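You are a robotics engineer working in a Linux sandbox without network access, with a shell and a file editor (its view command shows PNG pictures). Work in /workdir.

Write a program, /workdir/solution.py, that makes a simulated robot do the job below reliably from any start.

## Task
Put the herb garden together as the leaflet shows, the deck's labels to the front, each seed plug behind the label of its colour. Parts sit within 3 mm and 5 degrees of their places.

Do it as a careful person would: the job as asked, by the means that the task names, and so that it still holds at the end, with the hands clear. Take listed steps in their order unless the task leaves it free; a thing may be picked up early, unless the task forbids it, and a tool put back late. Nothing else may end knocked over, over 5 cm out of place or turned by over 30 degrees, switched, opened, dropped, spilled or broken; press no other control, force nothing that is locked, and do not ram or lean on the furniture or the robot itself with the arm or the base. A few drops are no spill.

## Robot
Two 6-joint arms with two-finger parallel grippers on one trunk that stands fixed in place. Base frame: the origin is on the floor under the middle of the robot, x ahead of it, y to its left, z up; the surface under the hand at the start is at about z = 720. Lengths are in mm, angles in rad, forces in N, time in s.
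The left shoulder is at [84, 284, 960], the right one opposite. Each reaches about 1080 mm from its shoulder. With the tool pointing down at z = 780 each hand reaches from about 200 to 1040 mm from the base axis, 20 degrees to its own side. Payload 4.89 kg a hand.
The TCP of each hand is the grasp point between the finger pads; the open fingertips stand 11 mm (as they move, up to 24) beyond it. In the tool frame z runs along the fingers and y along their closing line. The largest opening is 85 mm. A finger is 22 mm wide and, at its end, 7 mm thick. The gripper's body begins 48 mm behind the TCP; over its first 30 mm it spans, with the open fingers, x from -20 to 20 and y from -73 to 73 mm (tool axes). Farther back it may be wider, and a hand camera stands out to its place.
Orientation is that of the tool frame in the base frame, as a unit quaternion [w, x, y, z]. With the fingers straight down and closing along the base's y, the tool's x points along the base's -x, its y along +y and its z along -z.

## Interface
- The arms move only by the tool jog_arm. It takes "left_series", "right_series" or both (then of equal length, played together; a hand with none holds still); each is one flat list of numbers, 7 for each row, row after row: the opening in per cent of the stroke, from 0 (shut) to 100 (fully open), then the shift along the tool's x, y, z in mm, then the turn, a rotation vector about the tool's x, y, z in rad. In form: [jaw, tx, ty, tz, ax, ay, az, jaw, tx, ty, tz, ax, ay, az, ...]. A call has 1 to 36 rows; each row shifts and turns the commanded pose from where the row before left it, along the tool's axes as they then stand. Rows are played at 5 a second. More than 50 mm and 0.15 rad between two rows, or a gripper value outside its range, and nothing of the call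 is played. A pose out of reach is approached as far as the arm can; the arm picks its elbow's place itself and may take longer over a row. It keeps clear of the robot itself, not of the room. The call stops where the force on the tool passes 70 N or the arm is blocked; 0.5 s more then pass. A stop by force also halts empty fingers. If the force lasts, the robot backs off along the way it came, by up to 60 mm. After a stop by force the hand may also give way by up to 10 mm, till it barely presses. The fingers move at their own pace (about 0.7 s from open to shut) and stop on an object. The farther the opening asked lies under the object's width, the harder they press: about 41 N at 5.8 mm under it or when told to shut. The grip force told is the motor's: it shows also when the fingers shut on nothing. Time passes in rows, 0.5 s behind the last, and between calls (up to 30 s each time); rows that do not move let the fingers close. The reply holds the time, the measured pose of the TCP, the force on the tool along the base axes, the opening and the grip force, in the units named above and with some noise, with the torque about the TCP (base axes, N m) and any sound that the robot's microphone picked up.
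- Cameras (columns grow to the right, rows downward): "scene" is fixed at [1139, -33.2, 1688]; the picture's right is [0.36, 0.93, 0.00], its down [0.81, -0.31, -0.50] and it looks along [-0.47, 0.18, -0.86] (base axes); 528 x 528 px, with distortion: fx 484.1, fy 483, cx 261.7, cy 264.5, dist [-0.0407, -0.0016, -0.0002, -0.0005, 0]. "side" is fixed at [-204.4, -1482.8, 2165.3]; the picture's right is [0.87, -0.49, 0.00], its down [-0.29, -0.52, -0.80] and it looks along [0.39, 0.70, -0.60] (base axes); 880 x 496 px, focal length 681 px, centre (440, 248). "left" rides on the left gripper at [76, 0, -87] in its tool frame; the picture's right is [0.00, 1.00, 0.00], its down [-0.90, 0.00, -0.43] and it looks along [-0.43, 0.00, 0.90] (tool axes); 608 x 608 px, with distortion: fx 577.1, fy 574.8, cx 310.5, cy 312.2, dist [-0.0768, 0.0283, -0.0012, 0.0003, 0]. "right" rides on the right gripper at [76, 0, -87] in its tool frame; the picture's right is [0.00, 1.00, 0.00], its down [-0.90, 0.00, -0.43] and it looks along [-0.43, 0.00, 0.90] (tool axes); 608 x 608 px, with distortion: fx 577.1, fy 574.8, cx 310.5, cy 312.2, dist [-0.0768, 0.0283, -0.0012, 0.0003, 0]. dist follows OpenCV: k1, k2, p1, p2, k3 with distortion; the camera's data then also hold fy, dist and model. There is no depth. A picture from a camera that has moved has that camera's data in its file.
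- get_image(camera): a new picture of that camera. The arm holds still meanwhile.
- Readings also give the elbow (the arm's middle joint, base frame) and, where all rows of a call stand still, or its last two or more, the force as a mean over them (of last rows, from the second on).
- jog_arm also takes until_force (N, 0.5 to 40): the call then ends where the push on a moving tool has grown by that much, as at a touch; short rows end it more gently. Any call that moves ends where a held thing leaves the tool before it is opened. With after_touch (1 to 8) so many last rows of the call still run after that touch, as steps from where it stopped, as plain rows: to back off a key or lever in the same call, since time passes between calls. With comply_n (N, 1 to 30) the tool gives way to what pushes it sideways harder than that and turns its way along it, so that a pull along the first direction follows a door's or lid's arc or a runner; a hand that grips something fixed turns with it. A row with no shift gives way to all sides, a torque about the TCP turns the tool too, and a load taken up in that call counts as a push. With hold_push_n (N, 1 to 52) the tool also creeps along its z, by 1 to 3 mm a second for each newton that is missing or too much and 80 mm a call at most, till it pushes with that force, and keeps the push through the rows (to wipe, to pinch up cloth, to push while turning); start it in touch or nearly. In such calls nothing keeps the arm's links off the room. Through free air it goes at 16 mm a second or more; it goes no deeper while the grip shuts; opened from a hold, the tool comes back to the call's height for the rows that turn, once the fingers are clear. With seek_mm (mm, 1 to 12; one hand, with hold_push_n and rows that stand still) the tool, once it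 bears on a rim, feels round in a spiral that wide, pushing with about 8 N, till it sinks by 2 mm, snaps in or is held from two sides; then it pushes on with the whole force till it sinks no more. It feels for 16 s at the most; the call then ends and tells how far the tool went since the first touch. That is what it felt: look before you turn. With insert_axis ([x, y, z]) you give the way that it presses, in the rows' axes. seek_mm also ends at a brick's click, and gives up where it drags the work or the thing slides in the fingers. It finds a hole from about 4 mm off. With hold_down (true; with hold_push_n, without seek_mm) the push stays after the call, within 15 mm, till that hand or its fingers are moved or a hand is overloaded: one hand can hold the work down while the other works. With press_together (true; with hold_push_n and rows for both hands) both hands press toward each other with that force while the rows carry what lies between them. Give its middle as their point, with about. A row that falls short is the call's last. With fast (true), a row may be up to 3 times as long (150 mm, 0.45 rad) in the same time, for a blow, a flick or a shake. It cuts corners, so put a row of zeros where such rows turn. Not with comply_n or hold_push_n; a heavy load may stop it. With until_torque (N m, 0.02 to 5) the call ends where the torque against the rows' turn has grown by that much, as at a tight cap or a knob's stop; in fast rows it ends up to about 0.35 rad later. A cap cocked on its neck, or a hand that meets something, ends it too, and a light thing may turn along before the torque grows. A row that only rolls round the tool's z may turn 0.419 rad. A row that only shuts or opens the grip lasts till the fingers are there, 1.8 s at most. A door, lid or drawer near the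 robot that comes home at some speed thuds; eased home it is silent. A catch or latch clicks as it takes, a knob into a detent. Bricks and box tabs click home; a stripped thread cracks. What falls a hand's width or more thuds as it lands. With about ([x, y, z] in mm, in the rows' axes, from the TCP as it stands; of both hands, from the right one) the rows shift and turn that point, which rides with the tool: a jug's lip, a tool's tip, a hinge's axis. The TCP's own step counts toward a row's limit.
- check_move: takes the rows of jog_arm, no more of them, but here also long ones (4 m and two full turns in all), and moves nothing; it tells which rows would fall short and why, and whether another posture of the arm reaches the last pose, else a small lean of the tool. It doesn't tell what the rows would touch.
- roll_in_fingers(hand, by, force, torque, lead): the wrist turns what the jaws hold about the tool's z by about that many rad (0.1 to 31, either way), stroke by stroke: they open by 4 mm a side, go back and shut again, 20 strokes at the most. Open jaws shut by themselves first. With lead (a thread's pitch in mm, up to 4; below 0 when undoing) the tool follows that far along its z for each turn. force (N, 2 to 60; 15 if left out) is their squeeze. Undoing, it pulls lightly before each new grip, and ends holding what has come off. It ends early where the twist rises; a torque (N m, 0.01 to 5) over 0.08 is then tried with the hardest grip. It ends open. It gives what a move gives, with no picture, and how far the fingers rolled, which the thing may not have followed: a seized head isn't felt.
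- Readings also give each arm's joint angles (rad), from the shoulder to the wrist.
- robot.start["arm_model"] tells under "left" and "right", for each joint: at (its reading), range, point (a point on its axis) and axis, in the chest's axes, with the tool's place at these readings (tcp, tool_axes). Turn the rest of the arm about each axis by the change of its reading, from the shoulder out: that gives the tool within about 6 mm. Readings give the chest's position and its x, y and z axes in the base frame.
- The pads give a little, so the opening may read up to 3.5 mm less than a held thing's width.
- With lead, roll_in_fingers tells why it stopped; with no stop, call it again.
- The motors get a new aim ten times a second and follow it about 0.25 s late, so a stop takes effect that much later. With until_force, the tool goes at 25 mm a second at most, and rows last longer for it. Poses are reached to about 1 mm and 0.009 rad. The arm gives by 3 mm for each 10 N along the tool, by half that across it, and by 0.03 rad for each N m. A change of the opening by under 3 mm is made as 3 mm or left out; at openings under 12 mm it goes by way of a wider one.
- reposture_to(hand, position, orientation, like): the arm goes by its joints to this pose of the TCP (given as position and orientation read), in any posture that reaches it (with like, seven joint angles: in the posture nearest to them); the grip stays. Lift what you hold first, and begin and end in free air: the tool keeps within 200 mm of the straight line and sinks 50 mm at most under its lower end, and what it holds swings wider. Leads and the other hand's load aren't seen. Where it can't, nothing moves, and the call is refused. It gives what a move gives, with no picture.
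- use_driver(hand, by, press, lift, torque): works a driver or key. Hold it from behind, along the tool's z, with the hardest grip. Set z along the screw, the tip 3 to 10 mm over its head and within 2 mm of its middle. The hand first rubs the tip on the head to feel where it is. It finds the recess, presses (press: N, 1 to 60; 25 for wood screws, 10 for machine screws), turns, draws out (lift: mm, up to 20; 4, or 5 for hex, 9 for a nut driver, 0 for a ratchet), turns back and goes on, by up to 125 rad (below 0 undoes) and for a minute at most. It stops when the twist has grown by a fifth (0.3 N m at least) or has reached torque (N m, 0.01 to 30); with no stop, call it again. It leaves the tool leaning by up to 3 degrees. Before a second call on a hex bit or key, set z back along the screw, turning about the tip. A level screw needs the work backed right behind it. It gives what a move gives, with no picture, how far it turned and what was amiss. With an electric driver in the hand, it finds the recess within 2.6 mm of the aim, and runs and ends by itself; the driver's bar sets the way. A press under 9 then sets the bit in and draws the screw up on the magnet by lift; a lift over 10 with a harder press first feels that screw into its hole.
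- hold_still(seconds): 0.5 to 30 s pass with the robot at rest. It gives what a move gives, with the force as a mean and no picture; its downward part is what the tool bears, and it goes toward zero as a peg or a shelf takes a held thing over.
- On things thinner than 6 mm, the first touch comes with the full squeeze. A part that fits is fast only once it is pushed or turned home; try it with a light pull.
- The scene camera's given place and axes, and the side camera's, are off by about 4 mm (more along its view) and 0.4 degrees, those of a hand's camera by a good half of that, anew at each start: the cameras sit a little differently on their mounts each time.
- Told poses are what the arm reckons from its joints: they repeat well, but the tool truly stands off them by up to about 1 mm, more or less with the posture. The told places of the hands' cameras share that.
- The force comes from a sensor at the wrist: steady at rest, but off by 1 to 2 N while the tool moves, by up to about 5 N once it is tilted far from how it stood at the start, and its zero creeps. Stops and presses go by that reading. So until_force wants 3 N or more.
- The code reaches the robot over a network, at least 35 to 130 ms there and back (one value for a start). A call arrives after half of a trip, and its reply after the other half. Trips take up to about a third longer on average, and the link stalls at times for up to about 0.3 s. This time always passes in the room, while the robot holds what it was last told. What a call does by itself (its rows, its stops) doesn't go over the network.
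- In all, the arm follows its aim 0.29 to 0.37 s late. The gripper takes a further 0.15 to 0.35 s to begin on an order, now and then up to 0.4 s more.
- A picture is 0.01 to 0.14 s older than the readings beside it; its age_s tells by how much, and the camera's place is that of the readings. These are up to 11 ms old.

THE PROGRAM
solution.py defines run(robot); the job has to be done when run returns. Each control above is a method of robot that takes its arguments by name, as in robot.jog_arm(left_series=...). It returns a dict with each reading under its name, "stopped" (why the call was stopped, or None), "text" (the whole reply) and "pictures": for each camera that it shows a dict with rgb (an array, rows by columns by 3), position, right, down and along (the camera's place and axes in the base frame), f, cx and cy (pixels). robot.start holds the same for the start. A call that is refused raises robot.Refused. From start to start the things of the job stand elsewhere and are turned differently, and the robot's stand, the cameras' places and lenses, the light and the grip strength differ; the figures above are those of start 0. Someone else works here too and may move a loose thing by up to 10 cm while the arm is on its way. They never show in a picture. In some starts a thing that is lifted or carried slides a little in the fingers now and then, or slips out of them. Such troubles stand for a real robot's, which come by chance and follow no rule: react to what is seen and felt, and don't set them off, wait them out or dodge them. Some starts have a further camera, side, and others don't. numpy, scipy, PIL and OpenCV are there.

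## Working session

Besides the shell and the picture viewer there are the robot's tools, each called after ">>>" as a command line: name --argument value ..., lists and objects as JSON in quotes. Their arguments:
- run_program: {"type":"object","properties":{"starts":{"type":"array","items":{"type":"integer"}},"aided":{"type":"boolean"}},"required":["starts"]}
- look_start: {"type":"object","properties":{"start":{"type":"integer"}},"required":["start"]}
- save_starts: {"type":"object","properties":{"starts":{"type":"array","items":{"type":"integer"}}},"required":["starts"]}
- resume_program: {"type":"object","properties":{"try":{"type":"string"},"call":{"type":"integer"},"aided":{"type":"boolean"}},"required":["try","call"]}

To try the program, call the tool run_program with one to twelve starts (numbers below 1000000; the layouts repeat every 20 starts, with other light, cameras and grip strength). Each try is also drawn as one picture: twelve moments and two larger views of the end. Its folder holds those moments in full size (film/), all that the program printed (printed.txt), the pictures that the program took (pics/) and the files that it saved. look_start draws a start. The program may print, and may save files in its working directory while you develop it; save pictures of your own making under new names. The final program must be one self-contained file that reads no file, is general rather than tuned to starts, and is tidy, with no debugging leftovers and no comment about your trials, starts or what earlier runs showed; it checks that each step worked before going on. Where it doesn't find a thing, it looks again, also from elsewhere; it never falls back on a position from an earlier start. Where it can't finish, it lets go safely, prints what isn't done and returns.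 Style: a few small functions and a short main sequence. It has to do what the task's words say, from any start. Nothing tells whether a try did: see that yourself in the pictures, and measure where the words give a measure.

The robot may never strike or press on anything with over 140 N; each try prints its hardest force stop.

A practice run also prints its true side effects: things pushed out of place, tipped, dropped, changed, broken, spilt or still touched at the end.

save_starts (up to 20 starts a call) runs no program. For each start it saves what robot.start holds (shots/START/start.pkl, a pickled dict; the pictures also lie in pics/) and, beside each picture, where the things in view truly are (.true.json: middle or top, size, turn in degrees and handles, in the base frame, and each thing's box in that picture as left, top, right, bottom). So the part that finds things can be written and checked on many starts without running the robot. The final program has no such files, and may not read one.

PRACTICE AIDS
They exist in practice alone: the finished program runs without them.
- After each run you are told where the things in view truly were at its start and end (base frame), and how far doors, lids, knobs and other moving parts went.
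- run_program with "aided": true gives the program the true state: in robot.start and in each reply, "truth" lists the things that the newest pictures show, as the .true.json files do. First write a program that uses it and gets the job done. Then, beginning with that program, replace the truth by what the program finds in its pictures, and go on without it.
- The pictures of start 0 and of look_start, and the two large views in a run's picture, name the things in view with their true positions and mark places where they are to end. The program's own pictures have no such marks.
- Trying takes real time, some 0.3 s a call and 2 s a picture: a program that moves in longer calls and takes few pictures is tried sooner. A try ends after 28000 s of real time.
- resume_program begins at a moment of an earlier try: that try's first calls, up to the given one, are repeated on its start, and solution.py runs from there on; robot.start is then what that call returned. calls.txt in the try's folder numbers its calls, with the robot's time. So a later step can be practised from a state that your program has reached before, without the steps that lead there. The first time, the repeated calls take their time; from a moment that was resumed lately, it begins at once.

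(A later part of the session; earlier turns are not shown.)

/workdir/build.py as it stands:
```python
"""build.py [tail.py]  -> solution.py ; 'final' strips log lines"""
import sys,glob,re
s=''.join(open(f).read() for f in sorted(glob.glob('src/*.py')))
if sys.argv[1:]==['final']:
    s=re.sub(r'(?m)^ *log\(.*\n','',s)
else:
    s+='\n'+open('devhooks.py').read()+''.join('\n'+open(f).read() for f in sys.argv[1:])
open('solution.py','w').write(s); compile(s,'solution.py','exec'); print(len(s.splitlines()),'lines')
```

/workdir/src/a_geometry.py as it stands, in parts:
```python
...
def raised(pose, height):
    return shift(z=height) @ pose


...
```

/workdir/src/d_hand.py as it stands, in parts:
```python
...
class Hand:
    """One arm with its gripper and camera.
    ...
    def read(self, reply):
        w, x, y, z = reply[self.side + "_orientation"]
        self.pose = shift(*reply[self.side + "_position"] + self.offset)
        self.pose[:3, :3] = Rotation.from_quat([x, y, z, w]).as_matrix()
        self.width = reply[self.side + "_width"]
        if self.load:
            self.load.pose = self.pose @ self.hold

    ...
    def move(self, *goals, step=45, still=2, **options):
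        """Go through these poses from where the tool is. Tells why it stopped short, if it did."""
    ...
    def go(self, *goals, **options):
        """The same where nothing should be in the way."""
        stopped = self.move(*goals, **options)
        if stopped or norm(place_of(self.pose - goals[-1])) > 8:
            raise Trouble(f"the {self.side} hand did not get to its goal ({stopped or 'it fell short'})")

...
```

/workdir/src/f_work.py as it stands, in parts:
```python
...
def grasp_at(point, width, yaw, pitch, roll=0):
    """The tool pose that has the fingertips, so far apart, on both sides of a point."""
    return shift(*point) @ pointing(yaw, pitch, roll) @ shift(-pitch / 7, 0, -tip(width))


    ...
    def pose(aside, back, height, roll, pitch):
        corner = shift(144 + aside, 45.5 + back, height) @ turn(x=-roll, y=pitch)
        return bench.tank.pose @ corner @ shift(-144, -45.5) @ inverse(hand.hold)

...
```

View /workdir/runs/029_start215/film.png

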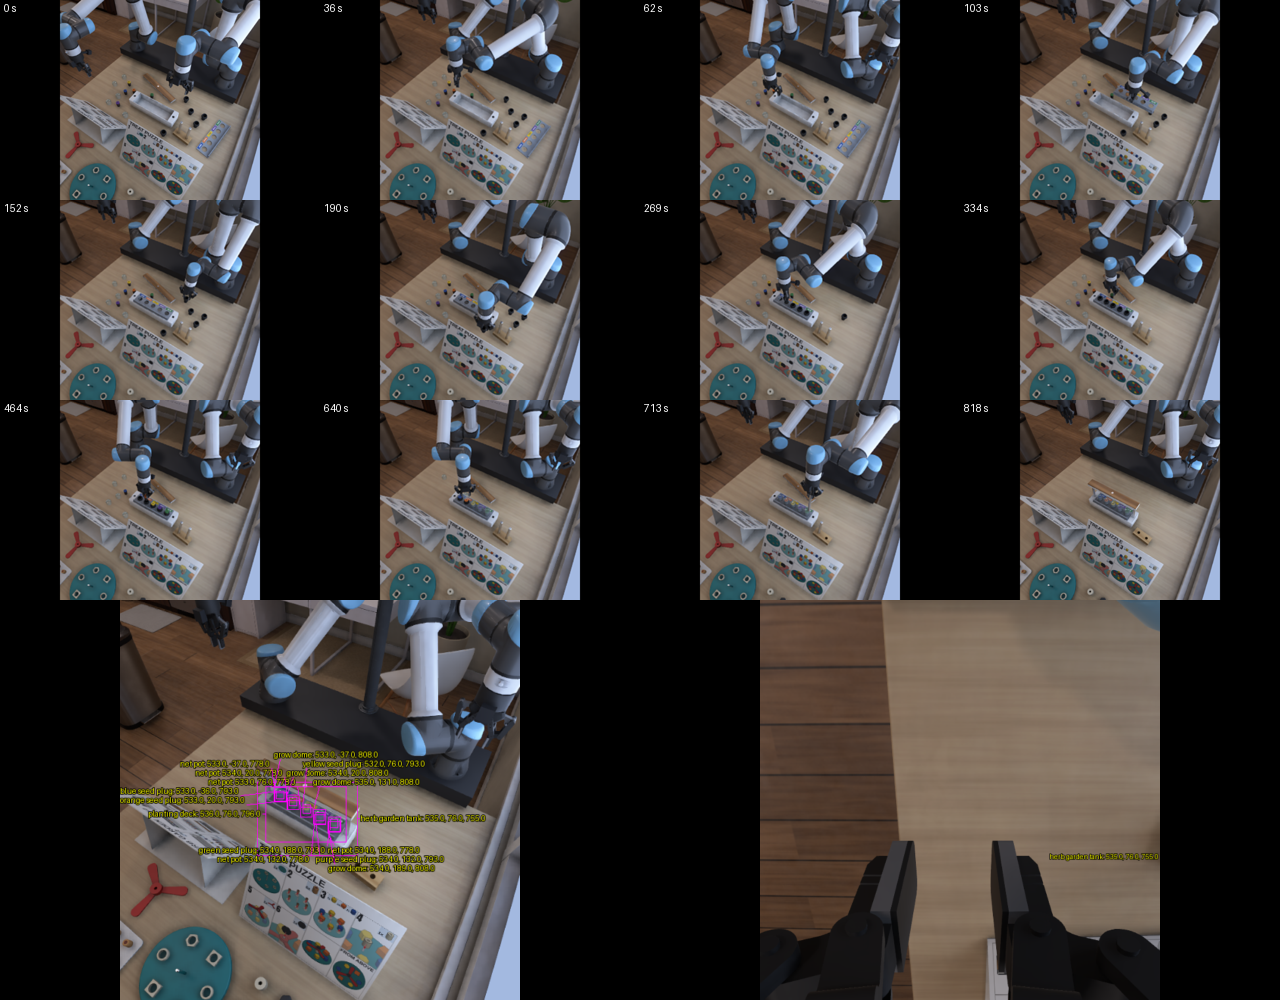

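```bash
cd /workdir && cat xlib.py; echo ------; cat x4.py; echo ------; cat x5.py; echo -----; cat devhooks.py; for r in 012 013 014 015; do echo == $r; cat runs/${r}_*/log.txt 2>/dev/null | grep -i -n "push\|post\|lamp" | cut -c1-170 | head -20; done
```

```text
def inhand(h, v, shape=None):
    f = fit([v], shape or h.load.kind.shape, h.pose @ h.hold, (2, 1, 2, 0, 3, 0), 16, h.pose @ shift(z=15))
    log('inhand', inverse(h.pose) @ f.pose @ inverse(h.hold), f.score, f.count); return inverse(h.pose) @ f.pose
def xpick(b, h, t, look=True, lift=60):
    k = t.kind
    g, h.jaw = plan_grasp(b, h, t)
    v = b.look_from(h, g @ shift(z=-100 - k.size * bool(k.period)))
    if look:
        f = fit([v], k.shape, t.pose, (30, 30, 0, 0, 0, 20 * bool(k.period)), 16); log('close', k.name, inverse(t.pose) @ f.pose, f.score, f.count); t.pose = f.pose; assert f.score > .5
    g, _ = plan_grasp(b, h, t)
    assert not h.move(raised(g, 45)); assert not sink(h, g, (15, 0))
    h.set_jaw(max(k.width - 10, 0))
    h.load, h.hold = t, inverse(h.pose) @ t.pose; w = h.width, h.force
    h.move(raised(h.pose, lift)); log('lifted', w, h.width, h.force, h.torque, h.hold)
    inhand(h, h.look())
def xplace(b, h, home, yaw, top, deep, use=True):
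    t = h.load; rel = lambda: inverse(b.tank.pose @ home) @ t.pose
    spin = turn(z=yaw - h.angles(b.tank.pose @ home @ inverse(h.hold))[0]); home = home @ spin
    v = b.look_from(h, raised(b.tank.pose @ home @ inverse(h.hold), top + 30)); hold = inhand(h, v)
    if use: h.hold = hold
    v.hide(t.pieces(), 8); d = b.all(DECK)[0]
    f = fit([v], LABELS, b.tank.pose @ d.home, (3, 3, 0, 0, 0, .5), 24); log('labels', inverse(b.tank.pose @ d.home) @ f.pose, f.score, f.count); b.tank.pose = f.pose @ inverse(d.home)
    g = b.tank.pose @ home @ inverse(h.hold)
    sink(h, g, (top + 12, top + 4))
    s = h.move(raised(g, -deep), step=2, until_force=5); log(' insert', bool(s), rel(), h.force, h.torque)
    s = h.move(still=5, hold_push_n=10); log(' push', s, rel(), h.force, h.torque); h.look()
    h.load = None; h.set_jaw(h.width + 9); h.move(raised(h.pose, 80)); v = h.look()
    f = fit([v], t.kind.shape, t.pose, (.5, .5, 5, 0, 0, 0)); t.pose = f.pose; log('after', rel(), f.score); snap(t.kind.name)
------
def run(robot):
    b=Bench(robot); rng=np.random.default_rng(int(robot.start['left_position'][0]))
    for h in b.hands: h.go(raised(h.pose,1150-h.pose[2,3]),h.rest)
    out=[]
    for h in b.hands:
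        h.go(shift(500,200*h.sign,1050)@pointing())
        n=0
        while n<120:
            x,y,yaw,p=rng.uniform(300,850),rng.uniform(-550,550),rng.uniform(-180,180),rng.choice([40,-50])
            g=grasp_at((x,y,732),25,yaw,p)
            sl=min(h.slack(raised(g,u),750) for u in (0,90))
            if sl<1: continue
            n+=1
            poses=[h.pose]+h.way(h.pose,raised(g,90),45)[::-1][::2][::-1]+[raised(g,45),g]
            rows=np.array([[50,*place_of(s),*cv2.Rodrigues(s[:3,:3])[0].ravel()] for s in (inverse(a)@c for a,c in zip(poses,poses[1:]))])
            r=robot.check_move(**{h.side+'_series':rows.ravel().tolist()})
            if 'every row is in reach' not in r['text']: log(h.side,np.array([x,y,*h.angles(g)[:2],h.bearing(g),sl]).round(),len(rows),r['text'][:260])
        h.go(h.rest)
------
def run(robot):
    b=Bench(robot); h=b.left
    S=pickle.load(open('/workdir/runs/020_start17/state.pkl','rb'))[1][57]
    h.mount,h.hold,h.jaw=S['mount'],S['hold'],0
    h.load=Thing(DECK,h.pose@h.hold); h.source=np.eye(4); b.things.append(h.load)
    check_hold(h); check_hold(h)
run=guarded(run)
-----
import pickle, traceback
np.set_printoptions(precision=2, suppress=True, linewidth=250)
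STATE = {'n': 0, 't': 0}
def p6(T): return np.r_[place_of(T), np.degrees(cv2.Rodrigues(T[:3, :3])[0].ravel())]
def log(*a):
    if not a: return
    a = [p6(x) if getattr(x, 'shape', 0) == (4, 4) else round(float(x), 2) if isinstance(x, (float, np.floating)) else x for x in a]
    with open('log.txt', 'a') as f: print(f"[{STATE['n']} {STATE['t']:.0f}s]", *(' '.join(str(x).split()) for x in a), file=f)
class Spy:
    def __init__(s, robot): s.r = robot; s.start = robot.start; s.Refused = robot.Refused
    def __getattr__(s, name):
        def call(**kw):
            r = getattr(s.r, name)(**kw); STATE['n'] += 1; STATE['t'] = r.get('clock', STATE['t']); STATE['last'] = r; STATE['truth'] = r.get('truth') if name == 'get_image' else STATE.get('truth')
            with open('calls_full.txt', 'a') as f:
                print(STATE['n'], name, {k: (len(v) // 7 if 'series' in k else v) for k, v in kw.items()}, r.get('stopped'), '|', ' ; '.join(l.replace('left_', '').replace('right_', '') for l in r['text'].splitlines() if not l.startswith(('chest', 'right' if 'left_series' in kw else 'left')) and 'elbow' not in l and 'orientation' not in l and 'stops so' not in l and 'joint' not in l and name != 'get_image'), file=f)
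            return r
        return call
_look = Hand.look
SHOTS = {}
def _spy_look(self):
    v = _look(self)
    SHOTS[STATE['n']] = dict(side=self.side, tool=self.pose, width=self.width, mount=self.mount, hold=self.hold, load=self.load and self.load.kind.name,
                             things=[(t.kind.name, t.pose, t.home) for t in STATE['bench'].things], truth=STATE.get('truth'))
    return v
Hand.look = _spy_look
_init = Bench.__init__
def _spy_init(self, robot):
    spy = Spy(robot)
    if RESUME:
        offs = pickle.load(open(f'/workdir/runs/{RESUME[0]}/state.pkl', 'rb'))[0][RESUME[1]].get('offsets', np.zeros((2, 3))); pics = {}
        for side, off in zip(('left', 'right'), offs):
            w, x, y, z = robot.start[side + '_orientation']
            pics[side] = {'position': robot.start[side + '_position'] + off + Rotation.from_quat([x, y, z, w]).apply(CAMERA)}
        spy.start = dict(robot.start, pictures=pics)
    _init(self, spy); STATE['bench'] = self
Bench.__init__ = _spy_init
KINDS = {k.name: k for k in (TANK, DECK, LAMP, STAND, POT, DOME, POST, *PLUGS.values())}
SNAPS = {}
def snap(tag=''):
    b = STATE['bench']
    SNAPS[STATE['n']] = dict(things=[(t.kind.name, t.pose, t.home) for t in b.things], back=b.back, wall=b.wall, near=b.near, edge=b.edge, offsets=[h.offset for h in b.hands],
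        hands=[(h.mount, h.jaw, h.hold, b.things.index(h.load) if h.load else None) for h in b.hands])
    return 'SNAP ' + tag
def off_truth(kind, pose):
    c = apply(pose, (0, 0, kind.height / 2)); ts = [t for t in STATE.get('truth') or [] if all(w in t['name'] for w in kind.name.split())]
    if not ts: return ''
    t = min(ts, key=lambda t: norm(t['centre'] - c)); return f"truth-me {(t['centre'] - c).round(1)} tilt {t.get('tilt')}" + (f" yaw {wrap(t['yaw'] - yaw_of(pose)):.1f}" if kind.period else '')
def restore(b, run, n):
    d = pickle.load(open(f'/workdir/runs/{run}/state.pkl', 'rb'))[0][n]; STATE['n'] = n
    b.things = []
    for name, pose, home in d['things']:
        t = Thing(KINDS[name], pose); t.home = home; b.things.append(t)
    b.tank = b.things[0]; b.ready = True; b.back, b.wall = d["back"], d["wall"]; b.near, b.edge = d.get("near", 250), d.get("edge", -450)
    for h, (m, j, hold, load) in zip(b.hands, d['hands']):
        h.mount, h.jaw, h.hold, h.load = m, j, hold, None if load is None else b.things[load]
RESUME = None
def resume(b, todo):
    if RESUME:
        restore(b, *RESUME); del todo[:sum(t.home is not None for t in b.things) - 1]
    return 'begin'
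def guarded(f):
    def run(robot):
        try: f(robot)
        except Exception: log(traceback.format_exc()); print("EXC")
        pickle.dump((SNAPS, SHOTS), open('state.pkl', 'wb'))
    return run
if 'run' in globals(): run = guarded(run)
== 012
4:[137 248s] detect lamp [1. 0.57 0.57]
5:[137 248s] Traceback (most recent call last): File "solution.py", line 687, in run try: f(robot) ~^^^^^^^ File "solution.py", line 730, in run v = b.look_from(h, camera
== 013
4:[137 248s] detect lamp [1. 0.58 0.57]
5:[137 248s] lamp moved [ 0.1 33.9 0. 0. 0. 0.13]
6:[137 248s] plan lamp 10.58 -89.97 0
7:[139 253s] close lamp [-0.59 0.63 0. 0. 0. -0.01] 1.0 199
8:[139 253s] plan lamp 10.58 -89.98 0
19:[161 299s] SNAP lamp down
20:[161 299s] plan post 11.92 0 0
21:[163 303s] plan post 11.92 0 0
29:[174 320s] SNAP post over
32:[178 328s] push None [ -0.66 -1.12 -31.5 -0.34 -0.04 -0.35] [0.3 0.2 9.2] [-0.16 0.14 0.01]
33:[179 330s] push None [ -0.63 -3.22 -31.59 -0.68 -0.08 -0.35] [ 0. 0.3 24.4] [-0.08 0.01 0.01]
34:[182 335s] SNAP post
35:[182 335s] plan post 11.92 0 0
36:[184 339s] plan post 11.92 0 0
44:[195 355s] SNAP post over
48:[200 373s] push None [ -1.44 -3.53 -31.9 -0.09 -0.24 0.11] [0.5 1.3 6. ] [-0.18 0.3 -0.01]
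49:[201 375s] push None [ -0.86 -6.02 -32.19 -0.66 -0.3 0.11] [ 0.3 1. 24.9] [-0.23 0.18 0. ]
50:[204 380s] SNAP post
== 014
2:[216 398s] plan lamp 10.58 -90.06 0
3:[218 401s] close lamp [ 0.78 0.62 0. -0. 0. 0.25] 1.0 198
4:[218 401s] plan lamp 10.59 -89.81 0
12:[229 418s] SNAP lamp over
14:[232 423s] push None [ -0.56 -0.5 -12.4 -0.08 0.4 0.03] [0.1 1.3 7.4] [-0.15 0.11 0. ]
16:[233 423s] SNAP lamp pushed
17:[239 434s] SNAP lamp
== 015
```

```bash
cd /workdir && cat > x9.py <<'E'
def run(robot):
    class R:
        start = dict(robot.start, pictures={s: {'position': np.zeros(3)} for s in ('left', 'right')})
        jog_arm, get_image = robot.jog_arm, robot.get_image
    h = Hand(R, 'right'); h.offset = np.zeros(3); h.read(robot.start); h.jaw = 0
    def feel(t):
        h.go(raised(t, 12), step=10); h.move(raised(t, -10), step=1, until_force=3.5); z = h.pose[2, 3] - t[2, 3]; return round(z, 2)
    for y in (76 - 160, 76 + 160):
        t = grasp_at((535, y, 936), 0, 0, 0)
        h.go(raised(t, 80))
        a = feel(t), feel(t)
        h.move(still=10, hold_push_n=35); r = robot.hold_still(seconds=.5); z = h.pose[2, 3] - t[2, 3]
        print(y, 'before', a, 'pushed', round(z, 2), r['right_wrist_force'], 'after', feel(t), feel(t))
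        h.go(raised(t, 80))
E
python3 build.py x9.py
```

```text
1298 lines
```

>>> resume_program --try "029_start215" --call 464

```text
start 215: the program crashed; ended at 838 s after 8 calls; force stops 0; side effects: hg lamp is still touched; picture: runs/030_start215/film.png
truly, at the start (base frame, mm): herb garden tank middle [535.0, 77.0, 755.0], turned -90.0 degrees; planting deck middle [488.0, 530.0, 733.0], turned -10.0 degrees; net pot middle [329.0, 237.0, 745.0], turned 14.0 degrees; green seed plug middle [438.0, 0.0, 742.0], turned -15.0 degrees; grow dome middle [575.0, -224.0, 736.0], turned 18.0 degrees; net pot middle [407.0, 315.0, 745.0], turned -119.0 degrees; purple seed plug middle [637.0, -168.0, 742.0], turned -159.0 degrees; grow dome middle [495.0, -333.0, 736.0], turned -10.0 degrees; net pot middle [480.0, 390.0, 745.0], turned 118.0 degrees; yellow seed plug middle [433.0, -228.0, 742.0], turned -99.0 degrees; grow dome middle [677.0, -68.0, 736.0], turned 104.0 degrees; net pot middle [397.0, 412.0, 745.0], turned -101.0 degrees; orange seed plug middle [477.0, -143.0, 742.0], turned 84.0 degrees; grow dome middle [393.0, -318.0, 736.0], turned -65.0 degrees; net pot middle [654.0, 237.0, 745.0], turned -172.0 degrees; blue seed plug middle [520.0, -195.0, 742.0], turned -97.0 degrees
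truly, at the end (base frame, mm): herb garden tank middle [535.0, 76.0, 755.0], turned -90.0 degrees; planting deck middle [536.0, 76.0, 796.0], turned -90.0 degrees; net pot middle [534.0, 188.0, 778.0], turned 15.0 degrees; green seed plug middle [534.0, 188.0, 793.0], turned -15.0 degrees; grow dome middle [535.0, 131.0, 808.0], turned -22.0 degrees; net pot middle [533.0, 76.0, 778.0], turned -159.0 degrees; purple seed plug middle [534.0, 132.0, 793.0], turned -159.0 degrees; grow dome middle [534.0, 20.0, 808.0], turned 22.0 degrees; net pot middle [534.0, 20.0, 778.0], turned 79.0 degrees; yellow seed plug middle [532.0, 76.0, 793.0], turned -100.0 degrees; grow dome middle [534.0, 189.0, 808.0], turned 145.0 degrees; net pot middle [533.0, -37.0, 778.0], turned -142.0 degrees; orange seed plug middle [533.0, 20.0, 793.0], turned 54.0 degrees; grow dome middle [533.0, -37.0, 808.0], turned -106.0 degrees; net pot middle [534.0, 132.0, 778.0], turned 148.0 degrees; blue seed plug middle [533.0, -36.0, 793.0], turned -97.0 degrees
Traceback (most recent call last):
  File "solution.py", line 1297, in run
    print(y, 'before', a, 'pushed', round(z, 2), r['right_wrist_force'], 'after', feel(t), feel(t))
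                                                                                  ~~~~^^^
  File "solution.py", line 1291, in feel
    h.go(raised(t, 12), step=10); h.move(raised(t, -10), step=1, until_force=3.5); z = h.pose[2, 3] - t[2, 3]; return round(z, 2)
    ~~~~^^^^^^^^^^^^^^^^^^^^^^^^
  File "solution.py", line 552, in go
    raise Trouble(f"the {self.side} hand did not get to its goal ({stopped or 'it fell short'})")
<run_path>.Trouble: the right hand did not get to its goal (it fell short)
```

```bash
cd /workdir && sed -i 's/h.go(raised(t, 12), step=10);/h.move(raised(t, 22), step=10); h.move(raised(t, 12), step=10);/' x9.py && python3 build.py x9.py
```

```text
1298 lines
```

>>> resume_program --try "029_start215" --call 464

```text
start 215: the program ran to its end; ended at 890 s after 32 calls; force stops 0; side effects: none; picture: runs/031_start215/film.png
truly, at the start (base frame, mm): herb garden tank middle [535.0, 77.0, 755.0], turned -90.0 degrees; planting deck middle [488.0, 530.0, 733.0], turned -10.0 degrees; net pot middle [329.0, 237.0, 745.0], turned 14.0 degrees; green seed plug middle [438.0, 0.0, 742.0], turned -15.0 degrees; grow dome middle [575.0, -224.0, 736.0], turned 18.0 degrees; net pot middle [407.0, 315.0, 745.0], turned -119.0 degrees; purple seed plug middle [637.0, -168.0, 742.0], turned -159.0 degrees; grow dome middle [495.0, -333.0, 736.0], turned -10.0 degrees; net pot middle [480.0, 390.0, 745.0], turned 118.0 degrees; yellow seed plug middle [433.0, -228.0, 742.0], turned -99.0 degrees; grow dome middle [677.0, -68.0, 736.0], turned 104.0 degrees; net pot middle [397.0, 412.0, 745.0], turned -101.0 degrees; orange seed plug middle [477.0, -143.0, 742.0], turned 84.0 degrees; grow dome middle [393.0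, -318.0, 736.0], turned -65.0 degrees; net pot middle [654.0, 237.0, 745.0], turned -172.0 degrees; blue seed plug middle [520.0, -195.0, 742.0], turned -97.0 degrees
truly, at the end (base frame, mm): herb garden tank middle [535.0, 76.0, 755.0], turned -90.0 degrees; planting deck middle [536.0, 76.0, 796.0], turned -90.0 degrees; net pot middle [534.0, 188.0, 778.0], turned 15.0 degrees; green seed plug middle [534.0, 188.0, 793.0], turned -15.0 degrees; grow dome middle [535.0, 131.0, 808.0], turned -22.0 degrees; net pot middle [533.0, 76.0, 778.0], turned -159.0 degrees; purple seed plug middle [534.0, 132.0, 793.0], turned -159.0 degrees; grow dome middle [534.0, 20.0, 808.0], turned 22.0 degrees; net pot middle [534.0, 20.0, 778.0], turned 79.0 degrees; yellow seed plug middle [532.0, 76.0, 793.0], turned -100.0 degrees; grow dome middle [534.0, 189.0, 808.0], turned 145.0 degrees; net pot middle [533.0, -37.0, 778.0], turned -142.0 degrees; orange seed plug middle [533.0, 20.0, 793.0], turned 54.0 degrees; grow dome middle [533.0, -37.0, 808.0], turned -106.0 degrees; net pot middle [534.0, 132.0, 778.0], turned 148.0 degrees; blue seed plug middle [533.0, -36.0, 793.0], turned -97.0 degrees
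-84 before (np.float64(0.87), np.float64(0.67)) pushed 0.57 [-0.8, -2.3, 34.2] after 0.67 0.87
236 before (np.float64(0.77), np.float64(0.87)) pushed 0.47 [-0.9, -0.8, 35.4] after 0.87 0.77
```

```bash
cd /workdir && python3 build.py final && cmp solution.py final_2.py && echo same
```

```text
1191 lines
same
```

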